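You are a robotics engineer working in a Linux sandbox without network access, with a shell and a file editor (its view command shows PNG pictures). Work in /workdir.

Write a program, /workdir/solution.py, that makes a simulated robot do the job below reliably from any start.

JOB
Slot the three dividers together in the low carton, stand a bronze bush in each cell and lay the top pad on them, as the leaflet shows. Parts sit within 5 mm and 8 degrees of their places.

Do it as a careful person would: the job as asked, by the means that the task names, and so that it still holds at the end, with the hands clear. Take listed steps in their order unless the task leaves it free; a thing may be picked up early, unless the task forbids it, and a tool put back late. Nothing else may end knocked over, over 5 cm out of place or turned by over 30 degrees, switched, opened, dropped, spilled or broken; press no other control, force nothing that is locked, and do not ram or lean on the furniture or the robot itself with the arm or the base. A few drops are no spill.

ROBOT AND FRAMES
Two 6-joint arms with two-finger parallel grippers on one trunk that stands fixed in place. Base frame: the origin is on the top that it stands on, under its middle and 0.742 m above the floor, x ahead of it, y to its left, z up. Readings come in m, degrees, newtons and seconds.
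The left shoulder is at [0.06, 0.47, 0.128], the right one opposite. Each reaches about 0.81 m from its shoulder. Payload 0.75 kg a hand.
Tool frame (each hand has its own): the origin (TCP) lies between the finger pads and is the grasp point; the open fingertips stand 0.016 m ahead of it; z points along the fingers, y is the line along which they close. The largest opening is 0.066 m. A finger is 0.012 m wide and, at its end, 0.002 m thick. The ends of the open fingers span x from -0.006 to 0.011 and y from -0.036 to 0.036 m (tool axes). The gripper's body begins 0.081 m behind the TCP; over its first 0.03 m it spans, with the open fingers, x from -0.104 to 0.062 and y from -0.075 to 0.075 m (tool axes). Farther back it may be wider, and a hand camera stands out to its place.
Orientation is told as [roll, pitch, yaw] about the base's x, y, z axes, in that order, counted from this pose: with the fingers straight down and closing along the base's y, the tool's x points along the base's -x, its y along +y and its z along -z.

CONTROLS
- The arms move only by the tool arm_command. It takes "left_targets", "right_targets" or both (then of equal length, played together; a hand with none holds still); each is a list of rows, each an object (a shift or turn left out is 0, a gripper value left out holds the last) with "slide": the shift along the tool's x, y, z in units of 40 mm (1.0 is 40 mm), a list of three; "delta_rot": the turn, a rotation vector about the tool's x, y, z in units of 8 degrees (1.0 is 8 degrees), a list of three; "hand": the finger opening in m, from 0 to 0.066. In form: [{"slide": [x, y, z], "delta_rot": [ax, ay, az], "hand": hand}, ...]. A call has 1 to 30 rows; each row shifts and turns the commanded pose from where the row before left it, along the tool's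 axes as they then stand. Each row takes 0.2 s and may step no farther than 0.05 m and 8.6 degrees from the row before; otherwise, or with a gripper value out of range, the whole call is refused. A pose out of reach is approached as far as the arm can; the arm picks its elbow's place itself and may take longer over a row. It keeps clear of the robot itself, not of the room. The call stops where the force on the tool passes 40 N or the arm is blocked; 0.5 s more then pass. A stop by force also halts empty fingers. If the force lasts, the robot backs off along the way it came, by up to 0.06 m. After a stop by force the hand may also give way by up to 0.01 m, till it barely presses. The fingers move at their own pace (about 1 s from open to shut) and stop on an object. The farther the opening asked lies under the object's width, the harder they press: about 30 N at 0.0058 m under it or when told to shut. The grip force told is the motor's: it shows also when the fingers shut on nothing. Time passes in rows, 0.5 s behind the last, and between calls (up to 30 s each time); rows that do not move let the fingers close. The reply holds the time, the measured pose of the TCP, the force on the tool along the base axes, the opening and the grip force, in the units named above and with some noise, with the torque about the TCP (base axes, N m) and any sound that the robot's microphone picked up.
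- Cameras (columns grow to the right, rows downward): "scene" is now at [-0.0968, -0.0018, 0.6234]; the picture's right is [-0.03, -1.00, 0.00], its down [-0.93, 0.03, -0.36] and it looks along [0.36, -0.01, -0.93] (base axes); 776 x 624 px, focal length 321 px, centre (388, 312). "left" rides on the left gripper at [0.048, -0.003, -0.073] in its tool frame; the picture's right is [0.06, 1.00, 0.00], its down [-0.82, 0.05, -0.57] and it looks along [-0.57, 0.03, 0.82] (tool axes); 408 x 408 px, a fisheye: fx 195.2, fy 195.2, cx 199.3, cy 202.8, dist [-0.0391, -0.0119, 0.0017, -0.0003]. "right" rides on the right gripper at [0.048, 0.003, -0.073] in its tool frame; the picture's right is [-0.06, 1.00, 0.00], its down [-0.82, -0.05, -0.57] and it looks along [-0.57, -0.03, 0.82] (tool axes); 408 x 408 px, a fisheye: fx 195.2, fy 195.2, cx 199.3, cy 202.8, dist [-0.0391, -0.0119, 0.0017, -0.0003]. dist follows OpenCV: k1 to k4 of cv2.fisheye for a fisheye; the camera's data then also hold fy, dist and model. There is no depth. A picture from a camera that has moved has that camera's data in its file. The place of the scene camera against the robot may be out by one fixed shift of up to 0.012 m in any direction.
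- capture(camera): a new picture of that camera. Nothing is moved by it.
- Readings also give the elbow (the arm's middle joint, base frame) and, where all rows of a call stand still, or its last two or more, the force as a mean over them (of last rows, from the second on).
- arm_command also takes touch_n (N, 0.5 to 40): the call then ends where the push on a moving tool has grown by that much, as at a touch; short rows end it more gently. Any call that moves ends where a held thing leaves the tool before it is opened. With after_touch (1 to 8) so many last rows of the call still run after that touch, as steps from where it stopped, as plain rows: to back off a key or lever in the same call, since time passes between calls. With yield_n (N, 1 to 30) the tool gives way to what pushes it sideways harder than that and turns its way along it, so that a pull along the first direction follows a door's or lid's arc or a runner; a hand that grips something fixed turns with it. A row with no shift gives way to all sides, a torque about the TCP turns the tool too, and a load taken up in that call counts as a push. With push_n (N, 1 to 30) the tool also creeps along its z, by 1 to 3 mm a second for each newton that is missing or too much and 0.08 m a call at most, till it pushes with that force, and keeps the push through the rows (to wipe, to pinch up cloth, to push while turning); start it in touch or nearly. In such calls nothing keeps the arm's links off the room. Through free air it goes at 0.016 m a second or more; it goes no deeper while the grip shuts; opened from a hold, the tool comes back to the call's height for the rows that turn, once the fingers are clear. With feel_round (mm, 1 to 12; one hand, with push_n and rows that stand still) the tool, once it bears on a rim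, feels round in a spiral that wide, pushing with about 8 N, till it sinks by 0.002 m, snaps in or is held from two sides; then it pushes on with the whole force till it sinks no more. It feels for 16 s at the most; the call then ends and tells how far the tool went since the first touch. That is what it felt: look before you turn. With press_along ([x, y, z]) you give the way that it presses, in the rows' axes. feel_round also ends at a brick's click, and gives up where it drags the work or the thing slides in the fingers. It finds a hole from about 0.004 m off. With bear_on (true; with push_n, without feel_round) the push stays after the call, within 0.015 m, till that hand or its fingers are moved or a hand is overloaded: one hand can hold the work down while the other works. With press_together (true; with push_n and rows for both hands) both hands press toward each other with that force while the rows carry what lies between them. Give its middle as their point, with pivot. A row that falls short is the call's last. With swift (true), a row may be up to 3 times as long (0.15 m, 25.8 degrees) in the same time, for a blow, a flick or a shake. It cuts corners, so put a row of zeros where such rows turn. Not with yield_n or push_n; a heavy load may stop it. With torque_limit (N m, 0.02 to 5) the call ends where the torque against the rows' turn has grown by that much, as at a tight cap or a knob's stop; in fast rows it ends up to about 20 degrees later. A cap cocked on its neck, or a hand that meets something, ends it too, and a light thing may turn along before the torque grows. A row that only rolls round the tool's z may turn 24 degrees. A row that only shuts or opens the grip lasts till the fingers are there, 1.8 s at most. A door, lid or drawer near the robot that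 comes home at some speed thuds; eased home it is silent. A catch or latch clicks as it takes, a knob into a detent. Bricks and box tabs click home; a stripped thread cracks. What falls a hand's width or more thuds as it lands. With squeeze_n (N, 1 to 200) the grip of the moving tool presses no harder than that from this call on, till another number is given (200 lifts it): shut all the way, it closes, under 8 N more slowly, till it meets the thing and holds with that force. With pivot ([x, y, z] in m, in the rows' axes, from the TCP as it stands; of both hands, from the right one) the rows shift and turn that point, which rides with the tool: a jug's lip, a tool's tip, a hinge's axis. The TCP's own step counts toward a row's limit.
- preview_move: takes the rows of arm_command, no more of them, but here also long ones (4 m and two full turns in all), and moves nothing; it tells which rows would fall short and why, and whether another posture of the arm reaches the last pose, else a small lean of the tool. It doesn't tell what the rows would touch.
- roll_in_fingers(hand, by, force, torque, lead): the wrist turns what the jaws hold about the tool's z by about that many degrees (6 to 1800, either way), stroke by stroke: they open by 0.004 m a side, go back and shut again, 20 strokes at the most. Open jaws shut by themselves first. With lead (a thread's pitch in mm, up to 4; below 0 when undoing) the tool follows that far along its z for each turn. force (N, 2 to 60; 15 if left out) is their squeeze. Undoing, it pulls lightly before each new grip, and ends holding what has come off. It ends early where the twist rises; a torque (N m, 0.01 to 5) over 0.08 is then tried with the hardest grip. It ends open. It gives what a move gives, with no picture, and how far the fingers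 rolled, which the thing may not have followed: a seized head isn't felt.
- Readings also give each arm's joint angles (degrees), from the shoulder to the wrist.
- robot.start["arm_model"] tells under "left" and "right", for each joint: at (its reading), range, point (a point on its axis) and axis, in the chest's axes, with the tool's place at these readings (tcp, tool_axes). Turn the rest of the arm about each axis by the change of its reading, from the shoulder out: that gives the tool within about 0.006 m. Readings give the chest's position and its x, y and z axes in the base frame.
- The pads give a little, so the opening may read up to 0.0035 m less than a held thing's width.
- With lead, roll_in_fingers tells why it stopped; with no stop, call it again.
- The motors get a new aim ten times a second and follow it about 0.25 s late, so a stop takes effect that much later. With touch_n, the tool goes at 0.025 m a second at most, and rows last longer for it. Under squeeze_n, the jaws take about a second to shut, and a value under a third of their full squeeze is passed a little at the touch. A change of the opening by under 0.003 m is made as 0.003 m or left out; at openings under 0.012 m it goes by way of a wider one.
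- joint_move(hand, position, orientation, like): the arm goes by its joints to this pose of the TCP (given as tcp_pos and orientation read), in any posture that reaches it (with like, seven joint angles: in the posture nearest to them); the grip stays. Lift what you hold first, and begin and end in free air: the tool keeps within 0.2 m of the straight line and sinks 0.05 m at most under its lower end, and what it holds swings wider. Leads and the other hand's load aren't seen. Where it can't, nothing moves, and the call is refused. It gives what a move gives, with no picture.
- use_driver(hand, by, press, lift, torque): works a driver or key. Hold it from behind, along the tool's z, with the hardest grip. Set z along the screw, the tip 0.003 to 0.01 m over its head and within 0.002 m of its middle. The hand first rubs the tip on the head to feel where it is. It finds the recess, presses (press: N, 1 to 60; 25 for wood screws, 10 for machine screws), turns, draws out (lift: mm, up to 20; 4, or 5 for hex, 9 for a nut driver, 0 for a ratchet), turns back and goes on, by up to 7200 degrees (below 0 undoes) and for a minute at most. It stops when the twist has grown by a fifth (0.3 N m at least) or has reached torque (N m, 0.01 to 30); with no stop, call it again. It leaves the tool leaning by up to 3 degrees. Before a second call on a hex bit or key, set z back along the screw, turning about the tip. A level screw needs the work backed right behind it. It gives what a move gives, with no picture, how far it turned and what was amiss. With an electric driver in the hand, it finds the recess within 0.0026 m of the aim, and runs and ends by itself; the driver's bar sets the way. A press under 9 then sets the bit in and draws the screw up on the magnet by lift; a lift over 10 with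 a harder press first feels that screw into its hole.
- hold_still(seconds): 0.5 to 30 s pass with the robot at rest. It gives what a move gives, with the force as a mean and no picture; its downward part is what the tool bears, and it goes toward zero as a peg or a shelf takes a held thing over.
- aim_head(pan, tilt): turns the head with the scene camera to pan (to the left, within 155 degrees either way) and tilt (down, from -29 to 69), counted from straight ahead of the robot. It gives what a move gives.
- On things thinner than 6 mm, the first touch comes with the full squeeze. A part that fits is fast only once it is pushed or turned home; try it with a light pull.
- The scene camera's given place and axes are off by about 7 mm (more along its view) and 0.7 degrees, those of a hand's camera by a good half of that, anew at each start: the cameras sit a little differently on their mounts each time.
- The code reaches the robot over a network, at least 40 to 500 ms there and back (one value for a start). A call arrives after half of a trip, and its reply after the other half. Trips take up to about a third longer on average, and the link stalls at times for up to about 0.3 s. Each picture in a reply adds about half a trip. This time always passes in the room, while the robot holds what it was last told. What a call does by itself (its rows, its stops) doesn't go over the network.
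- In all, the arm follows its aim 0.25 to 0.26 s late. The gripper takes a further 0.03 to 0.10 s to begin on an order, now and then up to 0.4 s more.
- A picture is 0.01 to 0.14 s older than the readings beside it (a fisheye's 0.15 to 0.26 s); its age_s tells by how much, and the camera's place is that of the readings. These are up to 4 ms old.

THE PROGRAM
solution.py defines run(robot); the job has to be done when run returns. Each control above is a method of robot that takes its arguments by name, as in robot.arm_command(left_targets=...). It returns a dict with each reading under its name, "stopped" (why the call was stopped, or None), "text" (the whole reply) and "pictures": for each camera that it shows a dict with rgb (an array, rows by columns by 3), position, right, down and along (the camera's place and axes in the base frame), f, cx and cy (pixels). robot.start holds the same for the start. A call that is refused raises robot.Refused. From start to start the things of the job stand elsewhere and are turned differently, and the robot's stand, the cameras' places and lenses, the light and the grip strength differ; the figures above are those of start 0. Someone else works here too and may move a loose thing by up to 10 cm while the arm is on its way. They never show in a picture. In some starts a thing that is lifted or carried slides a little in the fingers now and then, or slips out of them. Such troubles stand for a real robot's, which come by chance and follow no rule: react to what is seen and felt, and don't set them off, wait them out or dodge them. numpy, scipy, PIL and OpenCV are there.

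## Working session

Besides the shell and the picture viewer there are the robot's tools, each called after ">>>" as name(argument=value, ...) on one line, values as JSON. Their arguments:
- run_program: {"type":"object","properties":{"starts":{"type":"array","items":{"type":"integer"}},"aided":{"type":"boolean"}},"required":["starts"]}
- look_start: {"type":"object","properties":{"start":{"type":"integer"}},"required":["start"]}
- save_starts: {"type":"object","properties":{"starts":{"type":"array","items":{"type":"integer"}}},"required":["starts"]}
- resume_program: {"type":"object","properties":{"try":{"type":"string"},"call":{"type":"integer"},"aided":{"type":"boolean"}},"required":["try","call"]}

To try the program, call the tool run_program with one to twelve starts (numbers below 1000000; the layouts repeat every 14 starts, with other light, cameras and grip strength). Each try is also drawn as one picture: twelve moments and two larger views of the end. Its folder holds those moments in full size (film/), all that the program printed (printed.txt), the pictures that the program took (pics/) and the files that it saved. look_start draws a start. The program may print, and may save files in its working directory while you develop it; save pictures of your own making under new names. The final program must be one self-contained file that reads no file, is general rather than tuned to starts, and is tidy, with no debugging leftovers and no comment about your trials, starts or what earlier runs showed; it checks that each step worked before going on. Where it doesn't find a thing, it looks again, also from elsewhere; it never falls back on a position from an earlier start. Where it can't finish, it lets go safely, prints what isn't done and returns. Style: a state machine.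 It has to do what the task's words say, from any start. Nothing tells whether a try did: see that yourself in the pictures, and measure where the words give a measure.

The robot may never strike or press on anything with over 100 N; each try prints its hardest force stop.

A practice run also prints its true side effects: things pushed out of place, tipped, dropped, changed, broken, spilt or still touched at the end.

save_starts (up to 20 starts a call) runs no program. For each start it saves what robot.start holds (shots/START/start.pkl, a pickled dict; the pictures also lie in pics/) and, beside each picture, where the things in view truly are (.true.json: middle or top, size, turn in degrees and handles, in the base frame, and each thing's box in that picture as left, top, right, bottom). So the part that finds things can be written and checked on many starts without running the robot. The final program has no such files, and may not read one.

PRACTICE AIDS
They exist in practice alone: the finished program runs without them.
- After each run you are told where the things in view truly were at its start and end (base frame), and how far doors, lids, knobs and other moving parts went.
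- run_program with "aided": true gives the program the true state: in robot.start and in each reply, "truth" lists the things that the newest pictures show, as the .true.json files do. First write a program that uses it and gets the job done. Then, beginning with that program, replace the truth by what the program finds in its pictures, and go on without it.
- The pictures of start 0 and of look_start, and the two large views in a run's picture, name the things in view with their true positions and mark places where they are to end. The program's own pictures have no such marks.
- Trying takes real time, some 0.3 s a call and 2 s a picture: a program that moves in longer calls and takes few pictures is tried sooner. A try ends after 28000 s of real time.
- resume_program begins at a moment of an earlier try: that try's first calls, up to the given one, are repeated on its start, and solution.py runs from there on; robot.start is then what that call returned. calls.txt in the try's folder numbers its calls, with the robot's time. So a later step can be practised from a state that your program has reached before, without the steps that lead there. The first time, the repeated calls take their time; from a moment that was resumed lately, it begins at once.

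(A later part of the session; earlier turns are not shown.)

View /workdir/start0/pics/000_scene.png

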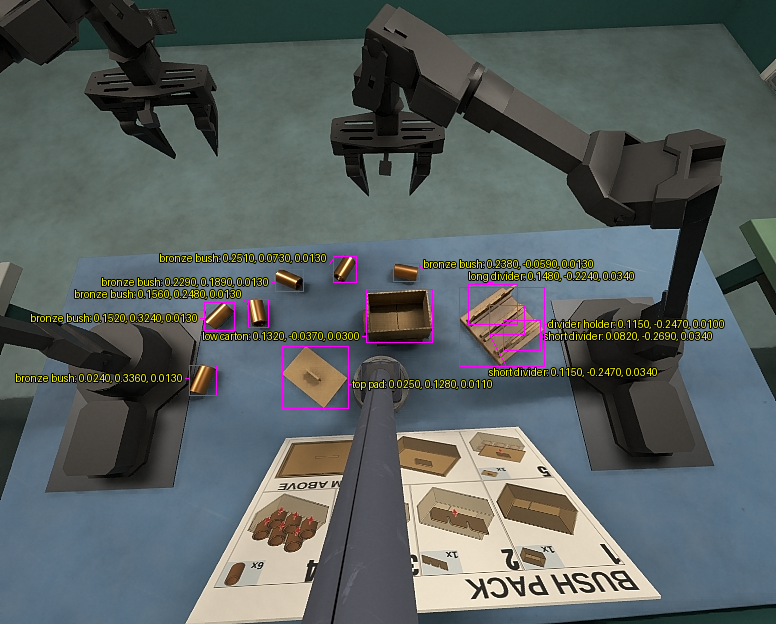

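```bash
cd /workdir && ls runs runs/006_start4 runs/006_start4/film && head -150 runs/006_start4/printed.txt | cut -c1-200
```

```text
runs:
002_start1
003_start2
004_start1
004_start4
004_start6
005_start1
006_start4

runs/006_start4:
calls.txt
film
film.png
fits.pkl
log.pkl
pics
printed.txt
solution.py

runs/006_start4/film:
00_0s.png
01_56s.png
02_102s.png
03_154s.png
04_237s.png
05_352s.png
06_457s.png
07_599s.png
08_697s.png
09_866s.png
10_975s.png
11_1111s.png
[0s c0] set_up
   f0 scene carton@table ok s0.71 n102 chi3 -2.1 -5.2 -14.0 0.9 0.4 -4.1
   f1 scene divider holder@table ok s0.77 n227 chi4 5.0 3.5 6.4 -0.5 0.5 -0.5
   f2 scene top pad@table ok s0.91 n76 chi12 -3.9 1.3 12.0 0.9 -1.2 -1.6
   f3 scene bush@table ok s0.83 n20 chi0 -0.3 -0.4 0.3 -2.8 -0.0 -0.0
   f4 scene bush@table ok s0.85 n25 chi1 0.1 0.3 2.0 -5.2 -0.1 0.0
   f5 scene bush@table ok s0.82 n32 chi0 -0.7 0.2 -3.3 3.3 -0.1 -0.0
   f6 scene bush@table ok s0.84 n32 chi1 -0.8 0.3 1.0 -6.5 0.1 0.0
   f7 scene bush@table ok s0.77 n32 chi2 -0.9 -1.4 0.8 -7.2 -0.0 0.0
   f8 scene bush@table ok s0.75 n35 chi0 -1.9 -0.2 -0.6 -1.0 0.1 -0.1
   f9 left carton@table ok s0.81 n180 chi1 -5.1 3.0 3.6 -0.8 1.5 -1.1
   f10 left carton@table ok s0.90 n215 chi2 -1.2 -0.9 1.0 -0.2 -0.1 0.0
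   f11 left carton@table ok s0.86 n215 chi1 -0.9 0.4 0.4 -0.0 0.2 0.1
   f12 left carton@table ok s0.78 n203 chi1 0.0 0.8 0.1 0.4 0.2 -0.0
   f13 left carton@table ok s0.86 n197 chi5 1.5 -0.5 -0.9 0.2 -0.6 -0.4
   f14 left carton@table ok s0.83 n212 chi2 0.6 0.2 0.1 -0.2 -0.2 0.1
   f15 right carton@table ok s0.82 n175 chi3 2.3 -9.7 1.9 -3.2 0.8 -0.8
   f16 right carton@table ok s0.83 n215 chi2 1.2 0.3 0.4 -0.0 0.1 -0.0
   f17 right carton@table ok s0.88 n210 chi1 0.0 -0.9 0.0 -0.3 -0.0 -0.1
   f18 right carton@table ok s0.88 n194 chi3 -0.6 -2.0 0.5 0.0 0.3 -0.1
   f19 right carton@table ok s0.78 n200 chi4 -0.9 0.3 -1.7 0.6 0.0 -0.1
   f20 right carton@table ok s0.86 n207 chi2 0.1 -0.3 0.1 -0.2 0.3 0.0
[108s c43] survey
[108s c44] choose
[108s c44] pick right long divider [ 291. -241.   10.] [ 12. -21. 107.   0.  94.  -0.] 0.0661
   f21 right divider holder@table ok s0.81 n337 chi5 4.3 3.1 1.8 -0.2 0.2 -0.2
   f22 right long divider@divider holder ok s0.80 n61 chi0 0.2 -0.0 0.0 -0.0 -0.0 -0.1
   f23 right divider holder@table ok s0.81 n390 chi0 0.1 0.2 0.1 0.0 0.0 0.1
   f24 right long divider@divider holder ok s0.79 n73 chi0 0.0 -0.1 -0.0 -0.1 -0.0 0.0
   settle 1 True [-0.8  0.1 -0.1] 0.3
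   f25 right divider holder@table ok s0.76 n407 chi1 -0.0 0.3 0.1 0.1 -0.1 0.0
   f26 right long divider@divider holder ok s0.73 n91 chi1 -0.3 -0.1 0.1 -0.0 -0.1 0.1
   settle 1 True [-0.4  0.6  0.3] 0.1
   grip 0.0029 26.0
   f27 right long divider@right ok s0.77 n67 chi0 0.7 -0.2 -0.1 -0.2 -0.9 -0.2
[132s c58] carry right long divider [ 285. -239.   85.] [ 48.  -3. 113.  -4.  71. -57.] 0.0029
[143s c61] insert right long divider [175. -29.  81.] [ 77.  23.  78.  -3.  81. -14.] 0.0029
   f28 right long divider@right ok s0.78 n66 chi0 -0.8 0.1 0.4 0.2 0.7 0.0
   f29 right carton@table ok s0.84 n138 chi1 0.6 -0.0 0.0 -0.0 -0.1 -0.0
   f30 left long divider@right ok s0.65 n65 chi3 3.1 0.8 -2.6 0.1 -1.2 -0.2
   f31 left carton@table ok s0.75 n91 chi1 0.8 0.6 -0.5 0.2 -0.1 -0.1
   settle 1 True [0.8 0.8 0.2] 0.1
   f32 right long divider@right ok s0.78 n68 chi0 -0.1 0.1 0.1 0.1 0.1 0.0
   f33 right carton@table ok s0.86 n142 chi1 -0.2 0.0 0.2 -0.0 -0.0 -0.0
   f34 left long divider@right ok s0.72 n61 chi1 -0.9 -0.2 -0.4 -0.1 0.5 0.0
   f35 left carton@table ok s0.73 n88 chi1 -0.4 0.1 0.1 0.1 0.0 0.1
   settle 3 True [-0.8 -0.2 -1. ] 0.2
   lower 55 [0.1 0.5 2. ]
   lower 48 [0.4 0.4 2.6]
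   lower 42 [0.6 0.9 2.5]
   lower 36 [0.5 0.8 1.9]
   lower 30 [ 0.6 -0.   1.9]
   lower 24 [0.2 0.2 2.2]
   lower 17 [0.4 0.8 2.4]
   lower 11 [0.3 0.7 1.9]
   lower 5 [0.3 0.7 2.1]
   lower -2 [0.5 0.8 2.4]
   f36 right long divider@right ok s0.86 n64 chi1 0.1 -0.1 0.7 -0.1 0.0 -0.1
   f37 right carton@table ok s0.79 n181 chi3 0.4 -0.2 0.6 -0.1 0.1 -0.1
   f38 left long divider@right ok s0.75 n21 chi0 0.1 0.1 0.2 0.0 0.0 0.0
   f39 left carton@table ok s0.66 n92 chi0 -0.1 0.0 0.1 0.1 0.0 0.0
   f40 right carton@table ok s0.86 n227 chi2 0.2 0.1 -0.4 -0.1 0.1 -0.0
   f41 right long divider@carton ok s0.86 n64 chi0 0.2 -0.4 0.4 0.5 0.1 0.0
[173s c87] survey
[185s c90] choose
[185s c90] pick right short divider [ 249. -251.   10.] [ 12. -21. 107.   0.  94.   0.] 0.0655
   f42 right divider holder@table ok s0.81 n352 chi0 0.3 0.6 0.2 0.0 -0.0 -0.3
   f43 right short divider@divider holder ok s0.80 n35 chi0 0.2 0.0 -0.0 -0.1 0.0 -0.0
   f44 right divider holder@table ok s0.81 n394 chi1 -0.4 0.2 -0.2 0.1 0.1 -0.0
   f45 right short divider@divider holder ok s0.81 n44 chi0 0.1 -0.1 0.0 -0.1 0.0 0.0
   settle 1 True [ 0.  -0.3  0.1] 0.3
   f46 right divider holder@table ok s0.80 n335 chi2 0.1 0.6 -0.3 0.1 0.1 -0.0
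   f47 right short divider@divider holder ok s0.80 n54 chi1 0.0 -0.3 0.1 -0.3 -0.0 -0.0
   settle 1 True [0.  0.4 0.5] 0.2
   grip 0.0029 26.0
   f48 right short divider@right ok s0.88 n30 chi0 -0.3 -0.3 -0.1 -0.3 -0.1 -0.4
[210s c104] carry right short divider [ 247. -251.   86.] [ 49. -12. 122.  -4.  70. -57.] 0.0029
[224s c107] insert right short divider [173. -48.  80.] [78. 18. 86. -3. 77. 76.] 0.0029
   f49 right short divider@right ok s0.88 n30 chi0 0.1 -0.1 -0.1 -0.0 0.1 0.0
   f50 right carton@table ok s0.90 n117 chi0 0.2 -0.3 -0.0 -0.0 -0.1 0.0
   f51 left short divider@right ok s0.77 n49 chi1 -1.7 -0.0 -1.3 -0.2 1.4 -0.2
   f52 left carton@table ok s0.74 n110 chi2 1.2 0.9 -0.2 0.2 -0.2 -0.2
   settle 1 True [1.  0.7 0.3] 0.2
   f53 right short divider@right ok s0.85 n30 chi1 0.6 0.2 0.2 0.3 -0.9 -0.1
   f54 right carton@table ok s0.90 n125 chi1 -0.0 -0.3 -0.1 0.1 -0.0 0.0
   f55 left short divider@right ok s0.74 n49 chi2 1.0 -0.5 0.3 -0.3 -0.6 0.1
   f56 left carton@table ok s0.71 n104 chi3 -0.5 -0.3 0.1 0.0 0.0 0.0
   settle 1 True [-0.4  0.1 -0.3] 0.4
   lower 55 [1.  0.6 0.9]
   lower 48 [0.9 0.1 0.2]
   lower 42 [1.  0.6 0.1]
   lower 36 [1.  0.4 0.7]
   lower 30 [0.9 0.4 1.1]
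   lower 24 [ 0.8 -0.2  0.8]
   lower 17 [ 0.8 -0.5 -0.5]
   lower 11 [0.7 0.2 0.7]
   lower 5 [ 0.6 -0.   0.9]
   lower -2 [0.6 0.1 2.3]
   f57 right short divider@right ok s0.94 n18 chi0 0.2 0.1 0.2 0.0 -0.2 0.1
   f58 right carton@table ok s0.76 n154 chi1 -0.3 -0.0 0.2 0.1 -0.0 0.1
   f59 left short divider@right ok s0.93 n10 chi0 0.5 -0.1 0.3 -0.1 -0.4 0.0
   f60 left carton@table ok s0.72 n106 chi2 -0.3 -0.2 0.1 0.0 -0.0 0.0
   f61 right carton@table ok s0.87 n186 chi2 0.3 0.0 -0.3 0.1 0.0 0.1
   f62 right short divider@carton ok s0.92 n34 chi0 0.3 0.4 0.3 -0.3 0.1 -0.2
[252s c131] survey
[265s c134] choose
[265s c134] pick right short divider [ 210. -263.   10.] [ 12. -21. 107.  -0.  94.   0.] 0.0661
   f63 right divider holder@table ok s0.85 n310 chi1 -0.0 -0.3 0.6 0.1 -0.1 -0.1
   f64 right short divider@divider holder ok s0.86 n36 chi0 0.3 -0.0 0.0 0.0 0.0 0.0
   f65 right divider holder@table ok s0.82 n357 chi1 -0.2 0.4 -0.2 0.1 -0.1 0.0
   f66 right short divider@divider holder ok s0.84 n45 chi0 0.0 0.0 0.0 0.0 -0.0 -0.0
   settle 1 True [ 0.1 -0.7  0.3] 0.2
   f67 right divider holder@table ok s0.80 n326 chi2 -0.2 0.3 -0.5 0.1 -0.0 0.1
   f68 right short divider@divider holder ok s0.83 n55 chi0 0.0 0.0 0.0 0.0 -0.0 -0.1
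   settle 1 True [-0.2  0.6  0.5] 0.2
   grip 0.0029 25.9
   f69 right short divider@right ok s0.84 n32 chi0 0.1 -0.3 0.4 -0.4 0.1 -0.1
[288s c148] carry right short divider [ 208. -263.   87.] [ 54. -18. 127.  -3.  71. -52.] 0.0029
[303s c151] insert right short divider [173. -10.  80.] [79. 25. 76. -3. 80. 78.] 0.0029
   f70 right short divider@right ok s0.82 n32 chi0 0.1 -0.1 0.0 -0.1 -0.1 -0.3
   f71 right carton@table ok s0.91 n120 chi1 -0.1 -0.5 0.2 -0.1 0.0 0.1
   f72 left short divider@right ok s0.79 n46 chi0 -0.8 -0.1 -0.9 -0.3 0.7 -0.0
   f73 left carton@table ok s0.76 n97 chi0 -0.1 0.5 0.3 0.1 0.1 -0.1
   settle 1 True [1.6 0.3 0.7] 0.3
   f74 right short divider@right ok s0.80 n31 chi0 0.5 0.1 0.2 0.2 -0.4 -0.0
   f75 right carton@table ok s0.91 n126 chi0 -0.0 -0.1 0.1 0.0 -0.0 0.0
   f76 left short divider@right ok s0.80 n45 chi0 -0.2 -0.0 -0.5 -0.1 0.3 0.1
   f77 left carton@table ok s0.76 n92 chi0 -0.0 0.1 0.0 0.0 0.0 -0.1
   settle 3 True [-0.3  0.7 -1.2] 0.2
   lower 55 [1.2 0.5 2.8]
   lower 48 [1.3 1.7 5.9]
   lower 42 [-0.7  2.2  5.5]
   lower 36 [-1.5  2.7  7.4]
   lower 30 [-4.   3.4  7.7]
   lower 24 [-4.5  3.1 11.2]
   lower 17 [-4.   3.9 15.3]
   lower 11 [-2.9  4.6 19.5]
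   lower 5 [-2.   4.7 23.6]
   lower -2 [-1.3  4.9 29.4]
   f78 right short divider@right NO s0.45 n25 chi3 0.2 0.4 0.1 -0.2 -0.1 0.4
   f79 right carton@table ok s0.83 n137 chi17 0.9 -1.2 -0.0 0.2 -0.1 -0.1
   f80 left short divider@right NO s0.16 n22 chi0 -0.1 0.0 -0.0 0.0 0.0 -0.0
   f81 left carton@table ok s0.65 n102 chi5 0.3 -0.3 -0.3 0.0 0.1 -0.0
   f82 right carton@table ok s0.88 n186 chi1 0.3 -0.2 -0.1 0.2 0.1 -0.1
   f83 right short divider@carton ok s0.59 n33 chi0 -0.1 0.3 -0.1 -0.3 -0.0 0.3
[339s c177] survey
[352s c180] choose
[352s c180] pick left bush [266.  96.  13.] [-12. -21. 107.   0.  94.   0.] 0.0661
   f84 left bush@table ok s0.88 n84 chi1 -0.9 -0.9 2.0 -0.2 0.2 0.0
   f85 left bush@table ok s0.85 n98 chi4 0.9 0.4 0.1 -0.0 0.1 0.0
```

View /workdir/runs/006_start4/film.png

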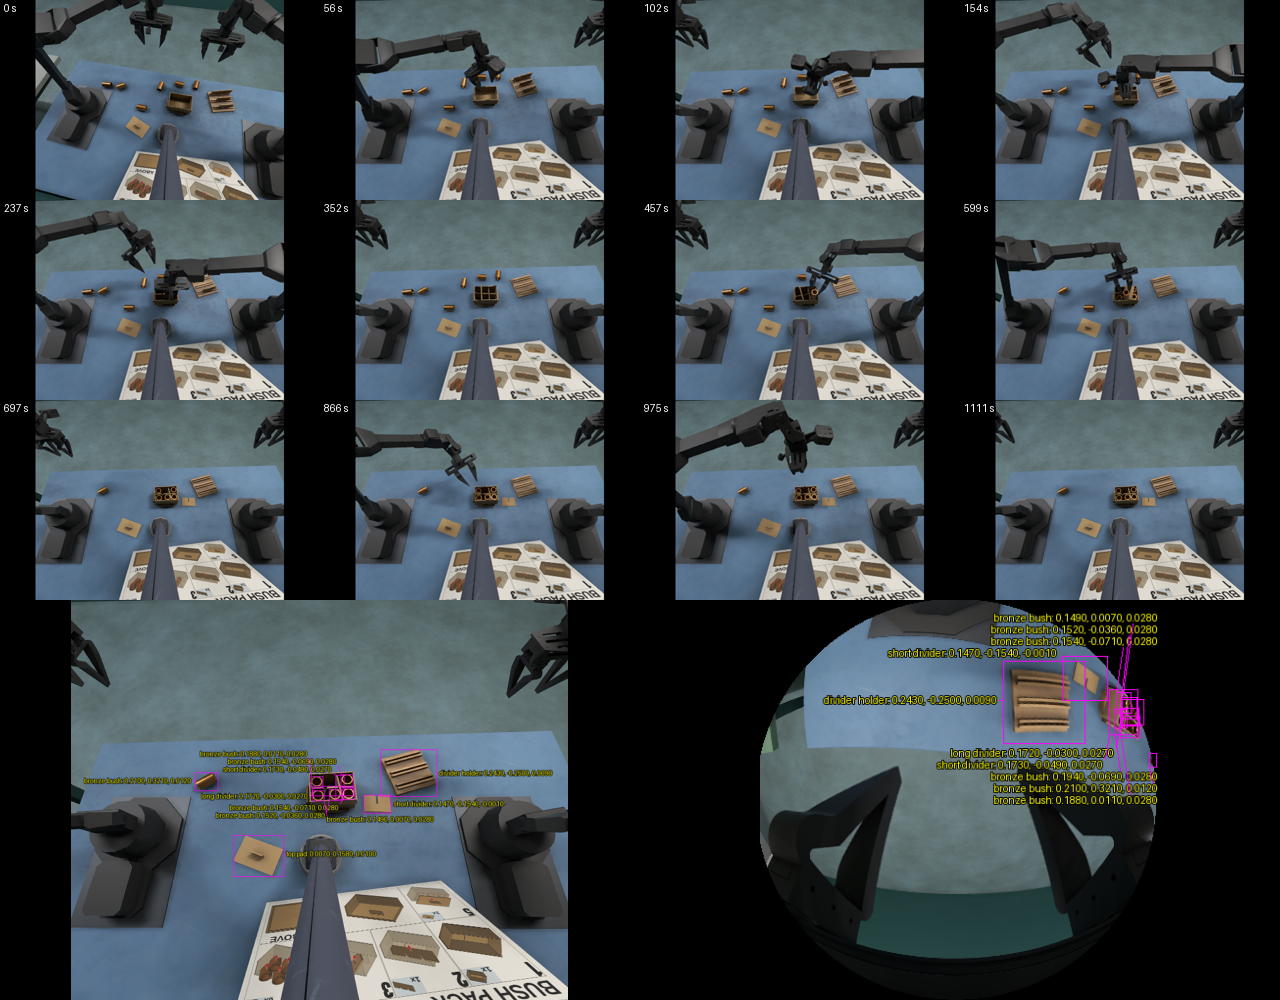

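```bash
cd /workdir && sed -n 150,260p runs/006_start4/printed.txt | cut -c1-200; echo ....; tail -75 runs/006_start4/printed.txt | cut -c1-220
```

```text
   f85 left bush@table ok s0.85 n98 chi4 0.9 0.4 0.1 -0.0 0.1 0.0
   settle 1 True [-0.2  0.2 -1.7] 0.4
   f86 left bush@table ok s0.76 n112 chi5 0.8 0.2 0.9 -0.2 -0.1 0.1
   settle 1 True [ 0.2 -0.1  0.1] 0.3
   grip 0.0293 26.1
   f87 left bush@left ok s0.79 n83 chi0 0.4 -0.0 -0.2 0.0 -0.3 0.0
[379s c194] carry left bush [262.  98.  83.] [ -82.   11.  115.   53.   55. -106.] 0.0293
[386s c195] insert left bush [197. -65. 102.] [-61.  31.  80. -51.  64. -86.] 0.0293
   f88 left bush@left ok s0.65 n83 chi1 0.0 -0.1 -0.0 0.8 -0.8 0.4
   f89 left carton@table ok s0.82 n67 chi6 1.6 -1.9 -0.4 -0.1 -0.2 -0.1
   settle 1 True [ 1.  -0.9 -0.9] 0.3
   f90 left bush@left ok s0.75 n81 chi3 0.4 0.1 0.7 -0.4 0.5 -0.2
   f91 left carton@table ok s0.75 n76 chi0 0.2 -0.0 0.1 0.0 -0.0 0.0
   settle 3 True [ 0.2  0.1 -1.2] 0.3
   lower 55 [ 1.5 -1.   1.9]
   lower 49 [ 1.6 -0.7  1.2]
   lower 43 [ 1.5 -1.1  1.1]
   lower 37 [ 1.7 -1.2  2. ]
   lower 31 [ 1.7 -1.8  3.5]
   f92 left bush@left ok s0.68 n78 chi1 0.1 0.1 0.4 -0.1 0.0 -0.1
   f93 left carton@table ok s0.72 n102 chi19 0.7 0.3 1.7 0.2 -0.1 0.0
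   f94 left carton@table ok s0.85 n117 chi8 -1.6 0.9 -0.1 -0.1 0.1 0.6
   f95 left bush@carton ok s0.86 n41 chi4 -0.3 -2.6 -1.0 0.9 -0.4 -0.0
[405s c212] survey
[411s c214] choose
[411s c214] pick right bush [ 320. -107.   13.] [ 12. -21. 107.   0.  94.  -0.] 0.0659
   f96 right bush@table ok s0.80 n79 chi8 -1.8 -0.9 -6.6 0.5 0.1 -0.0
   f97 right bush@table ok s0.85 n99 chi0 -0.0 0.0 -0.3 -0.0 0.0 0.0
   settle 1 True [-0.7  0.3  1.1] 0.4
   f98 right bush@table ok s0.79 n112 chi6 0.8 -0.1 0.2 -0.2 -0.2 -0.0
   settle 1 True [ 0.1 -0.2  1. ] 0.2
   grip 0.0293 26.1
   f99 right bush@right ok s0.68 n81 chi0 0.5 0.0 0.4 0.2 -0.4 0.1
[441s c229] carry right bush [ 315. -104.   79.] [  42.   43.   63.   28.  105. -130.] 0.0293
[451s c231] insert right bush [159. -69. 104.] [ 56.  17. 102.  46.  77.  66.] 0.0293
   f100 right bush@right ok s0.77 n83 chi0 0.5 -0.0 0.9 -0.0 0.2 0.0
   f101 right carton@table ok s0.70 n93 chi7 -1.7 1.6 -1.1 0.1 0.4 0.4
   settle 1 True [ 0.3 -0.9  1.1] 0.3
   f102 right bush@right ok s0.76 n82 chi0 0.1 0.0 0.1 -0.1 -0.1 -0.0
   f103 right carton@table ok s0.69 n100 chi2 -0.4 0.2 -0.0 -0.1 -0.0 0.0
   settle 2 True [ 0.1 -0.2 -0. ] 0.2
   lower 55 [0.4 0.3 0.6]
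   lower 49 [0.4 0.1 0.2]
   lower 43 [0.7 0.6 0.3]
   lower 37 [0.6 0.1 0.1]
   lower 31 [ 0.5 -0.2  0. ]
   f104 right bush@right ok s0.72 n82 chi0 0.0 -0.0 0.0 -0.0 -0.1 0.0
   f105 right carton@table ok s0.58 n136 chi4 -0.4 0.3 0.2 -0.1 -0.2 0.1
   f106 right carton@table ok s0.82 n127 chi0 0.0 -0.1 -0.1 -0.0 0.1 0.1
   f107 right bush@carton ok s0.85 n43 chi2 0.5 0.5 -1.3 -0.2 -0.6 0.0
[470s c247] survey
[475s c249] choose
[475s c249] pick left bush [205. 407.  14.] [-12. -21. 107.   0.  94.  -0.] 0.0661
   f108 left bush@table ok s0.80 n80 chi2 -0.6 5.1 -0.1 -0.8 0.3 0.0
   f109 left bush@table ok s0.83 n97 chi2 0.7 0.2 -0.2 0.2 -0.0 -0.0
   settle 1 True [-0.3 -0.7 -0.6] 0.3
   f110 left bush@table ok s0.78 n111 chi7 1.0 0.1 -0.3 -0.1 -0.1 -0.0
   settle 1 True [-0.8  0.   0.1] 0.3
   grip 0.0293 26.5
   f111 left bush@left ok s0.78 n85 chi0 0.2 0.1 0.5 -0.2 -0.2 -0.1
[504s c264] carry left bush [200. 405.  87.] [ -51.  -11.  137.   18.   84. -155.] 0.0293
[510s c265] insert left bush [193. -26. 105.] [-57.  25.  93. -62.  64. -72.] 0.0293
   f112 left bush@left ok s0.67 n83 chi0 0.2 0.2 0.1 0.6 -0.3 -0.1
   f113 left carton@table ok s0.78 n96 chi23 -2.7 -1.4 0.5 0.0 0.2 -0.9
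   settle 2 True [-0.5 -0.8 -1. ] 0.2
   f114 left bush@left ok s0.75 n84 chi0 0.2 -0.0 0.1 0.0 -0.3 0.0
   f115 left carton@table ok s0.79 n120 chi12 1.1 0.1 -0.3 -0.0 -0.1 -0.4
   settle 3 True [ 0.9 -0.2 -0.1] 0.2
   lower 55 [ 1.  -1.8  5.2]
   lower 48 [-0.9 -5.  10.6]
   lower 42 [-1.3 -6.2 16.1]
   lower 35 [-1.4 -8.  18.4]
   lower 29 [-1.3 -9.6 19.6]
   f116 left bush@left NO s0.27 n80 chi7 0.2 -0.6 0.1 -0.7 -1.1 0.3
   f117 left carton@table ok s0.75 n125 chi9 0.6 -0.4 -0.9 -0.1 -0.1 -0.0
   NOTE 279 arm_command left hand out of reach, approached as far as the arm can: row 1 (row 1: the arm can't take that pose from this posture; short by 0.0 m and 3.0 degrees)
   f118 left carton@table ok s0.78 n130 chi0 -0.0 -0.4 -0.1 -0.0 -0.0 0.0
   f119 left bush@carton NO s0.37 n41 chi14 -2.9 -4.4 0.3 1.5 -1.2 -0.0
[534s c283] survey
[539s c285] choose
[539s c285] pick left bush [305.  -9.  14.] [ -7. -22. 113.  -3.  88.   5.] 0.0657
   f120 left bush@table ok s0.79 n84 chi2 -0.5 3.3 2.9 -1.8 -0.2 -0.0
   f121 left bush@table ok s0.86 n101 chi3 0.7 0.2 -0.7 0.1 -0.2 0.0
   settle 9 False [-0.9 -7.   5.2] 4.1
   f122 left bush@table ok s0.76 n115 chi5 0.7 0.0 -1.2 -0.0 0.2 0.0
   settle 9 False [ 0.6 -9.6  6.7] 4.6
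   grip 0.0286 25.8
   f123 left bush@left ok s0.77 n97 chi1 0.3 0.3 0.2 0.9 -0.6 -0.3
[585s c315] carry left bush [304. -16.  89.] [-52.  20. 105. -75.  34. 104.] 0.0286
[594s c317] insert left bush [156. -28. 104.] [-62.  34.  74. -44.  82. -66.] 0.0286
   f124 left bush@left ok s0.86 n93 chi0 -0.2 -0.1 -0.1 -0.6 0.8 0.0
   f125 left carton@table ok s0.80 n68 chi9 -0.1 0.8 -0.2 0.0 0.0 0.9
   settle 9 False [-1.1  0.5 -5.9] 2.4
   f126 left bush@left ok s0.80 n94 chi0 -0.0 -0.0 -0.1 -0.1 -0.2 -0.0
   f127 left carton@table ok s0.87 n87 chi4 0.0 0.3 -0.2 -0.1 -0.0 0.4
   settle 9 False [-1.6  1.  -7.1] 2.0
   lower 55 [-1.4  0.5 -2. ]
   lower 49 [-1.7 -2.   3.6]
   lower 43 [-2.2 -4.1  9.2]
   lower 37 [-2.5 -5.5 14.6]
   lower 31 [-2.7 -7.2 20.4]
   f128 left bush@left ok s0.80 n94 chi10 0.0 0.1 0.1 -0.4 -2.7 -0.1
   f129 left carton@table ok s0.87 n90 chi1 -0.1 -0.1 -0.1 0.0 -0.0 0.2
   NOTE 344 arm_command left hand out of reach, approached as far as the arm can: row 1 (row 1: the arm can't take that pose from this posture; short by 0.0 m and 3.0 degrees)
   f130 left carton@table ok s0.81 n149 chi1 0.0 -0.3 0.3 -0.0 0.1 0.1
   f131 left bush@carton ok s0.85 n41 chi16 -0.4 -5.5 -0.6 1.9 -1.5 0.0
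[632s c348] survey
[637s c350] choose
[637s c350] pick right bush [112. 165.  14.] [ 12. -21. 107.  -0.  94.   0.] 0.0661
   f132 right bush@table ok s0.79 n75 chi2 -0.8 -1.0 -0.7 -2.4 0.1 0.0
   f133 right bush@table ok s0.73 n93 chi1 0.3 0.1 -0.3 -0.1 0.1 0.0
....
   settle 1 True [-0.7 -0.1  0.6] 0.3
   lower 55 [-0.4  0.2  0.7]
   lower 49 [-0.2  0.1 -0. ]
   lower 43 [-0.5 -0.1  0.7]
   lower 37 [0.3 0.  0.4]
   lower 31 [-0.   0.2  0.3]
   f140 right bush@right ok s0.78 n63 chi0 0.1 -0.1 0.1 -0.3 -0.1 0.1
   f141 right carton@table ok s0.82 n84 chi10 -2.0 -0.0 0.3 0.2 0.0 0.1
   f142 right carton@table ok s0.82 n129 chi1 0.2 0.1 -0.3 0.0 -0.0 0.2
   f143 right bush@carton ok s0.80 n45 chi4 -0.1 0.5 -1.6 -0.4 -1.7 -0.0
[690s c381] survey
[697s c384] choose
[697s c384] pick left bush [213. 322.  14.] [ -3. -21. 117.  -7.  84.  10.] 0.0655
   f144 left bush@table ok s0.85 n99 chi1 0.1 3.3 1.8 -1.2 -0.2 -0.0
   NOTE 388 arm_command left hand out of reach, approached as far as the arm can: row 1 (row 1: the arm would meet the robot's body; short by 0.034 m and 4.0 degrees)
   f145 left bush@table ok s0.84 n100 chi0 -0.0 -0.1 -0.0 -0.1 -0.1 -0.0
   NOTE 391 arm_command left hand out of reach, approached as far as the arm can: row 1 (row 1: the arm would meet the robot's body; short by 0.007 m and 3.0 degrees)
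   settle 6 True [ 0.8  1.6 -2.3] 5.2
   NOTE 397 arm_command left hand out of reach, approached as far as the arm can: row 1 (row 1: the arm would meet the robot's body; short by 0.008 m and 3.0 degrees)
   f146 left bush@table ok s0.86 n99 chi0 0.1 -0.1 0.3 0.0 -0.1 0.0
   NOTE 399 arm_command left hand out of reach, approached as far as the arm can: row 5 (row 5: the arm would meet the robot's body; short by 0.005 m and 1.0 degrees)
   settle 9 False [ 2.8  2.7 32.3] 7.8
   grip 0.0 18.3
   f147 left bush@left NO s0.00 n83 chi0 -0.0 0.0 0.0 0.0 0.0 -0.0
[744s c411] carry left bush [222. 341. 155.] [ 18. -48. 148. -47.  82.  76.] 0.0
[752s c412] insert left bush [164.  25. 183.] [-49.  16.  96. -62.  82. -62.] 0.0
   f148 left bush@left NO s0.03 n88 chi1 -1.4 -0.0 2.5 0.0 2.4 0.0
   f149 left carton@table ok s0.71 n24 chi1 0.7 -0.8 -0.5 -0.2 -0.1 0.0
   settle 9 False [ 8.6  9.3 73.1] 7.3
   f150 left bush@left NO s0.00 n83 chi0 0.1 0.1 -0.1 -0.0 -0.0 -0.1
   f151 left carton@table ok s0.72 n31 chi0 0.0 0.0 -0.0 -0.0 -0.0 -0.0
   settle 9 False [ 9.8  7.6 75.3] 7.5
   lower 55 [ 9.3  7.8 74.2]
   lower 49 [ 8.5  8.1 74.5]
   lower 43 [ 9.1  7.7 75.1]
   lower 37 [ 9.   7.7 76.2]
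   lower 31 [ 9.3  7.5 76.7]
   lower 25 [ 9.   6.5 77.6]
   f152 left bush@left NO s0.03 n84 chi1 -0.4 0.4 0.4 0.3 0.5 -0.3
   f153 left carton@table ok s0.72 n39 chi1 0.2 0.5 0.0 0.0 -0.0 -0.1
   f154 left carton@table ok s0.78 n77 chi1 0.5 -1.3 -0.6 -0.2 -0.1 0.1
   f155 left bush@carton ok s0.76 n18 chi1 -1.1 -0.2 0.2 0.1 -0.6 0.0
[871s c444] survey
[876s c446] choose
[876s c446] pick left top pad [  7. 157.  -1.] [  3. -20. 103.  -8.  98.  13.] 0.0661
   f156 left top pad@table ok s0.92 n85 chi4 0.8 -2.1 1.4 0.1 0.3 0.0
   f157 left top pad@table ok s0.93 n99 chi1 0.2 -0.1 0.6 0.1 0.1 -0.0
   settle 9 False [ 1.6  1.  59.9] 8.5
   f158 left top pad@table ok s0.92 n108 chi1 -0.0 -0.2 0.4 0.1 0.0 0.0
   settle 9 False [ 0.4 -3.1 59. ] 8.2
   grip 0.0 20.7
   f159 left top pad@left NO s0.23 n127 chi44 -20.8 8.4 4.4 5.0 12.0 -1.5
[969s c477] carry left top pad [ 17. 167. 198.] [-100.  -29.  111.    1.   73.   10.] 0.0
[984s c481] insert left top pad [184. -16. 164.] [-74.  17.  65.  -5.  83.  13.] 0.0
   f160 left top pad@left NO s0.43 n111 chi10 -2.8 4.4 -0.8 2.6 0.7 -1.6
   f161 left carton@table ok s0.87 n34 chi0 0.5 0.6 0.0 0.1 -0.1 0.1
   f162 right top pad@left NO s0.00 n69 chi0 -0.0 -0.0 0.0 -0.0 0.0 0.0
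   f163 right carton@table ok s0.75 n138 chi6 0.1 -0.2 -1.1 0.4 0.1 -0.2
   settle 9 False [ 7.8  5.5 84.4] 8.7
   f164 left top pad@left NO s0.34 n113 chi9 -5.4 2.1 0.0 1.2 3.0 -0.1
   f165 left carton@table ok s0.84 n40 chi1 -0.2 0.6 0.1 0.1 0.0 0.0
   f166 right top pad@left NO s0.00 n78 chi0 -0.0 -0.0 0.0 -0.0 0.0 -0.0
   f167 right carton@table ok s0.76 n138 chi2 0.3 -0.1 -0.3 0.2 0.1 -0.0
   settle 9 False [ 7.6  7.  84.6] 8.5
   lower 5 [ 8.2  5.8 85.2]
   lower -2 [ 7.1  6.9 83.6]
   f168 left top pad@left NO s0.47 n116 chi9 -7.6 1.0 -0.2 0.6 4.8 -0.5
   f169 left carton@table ok s0.88 n40 chi1 -0.2 0.3 0.1 0.0 -0.0 0.0
   f170 right top pad@left NO s0.00 n91 chi0 0.3 0.0 -0.1 0.0 -0.2 0.0
   f171 right carton@table ok s0.77 n138 chi1 0.1 -0.1 -0.1 0.1 0.0 -0.0
   f172 left carton@table ok s0.66 n58 chi5 3.1 -2.2 -0.9 -0.2 -0.4 0.1
   f173 left top pad@carton ok s0.70 n27 chi0 -0.3 0.4 -0.2 -0.2 0.1 -0.4
[1097s c515] survey
[1111s c519] choose
cpu 71.952226888
```

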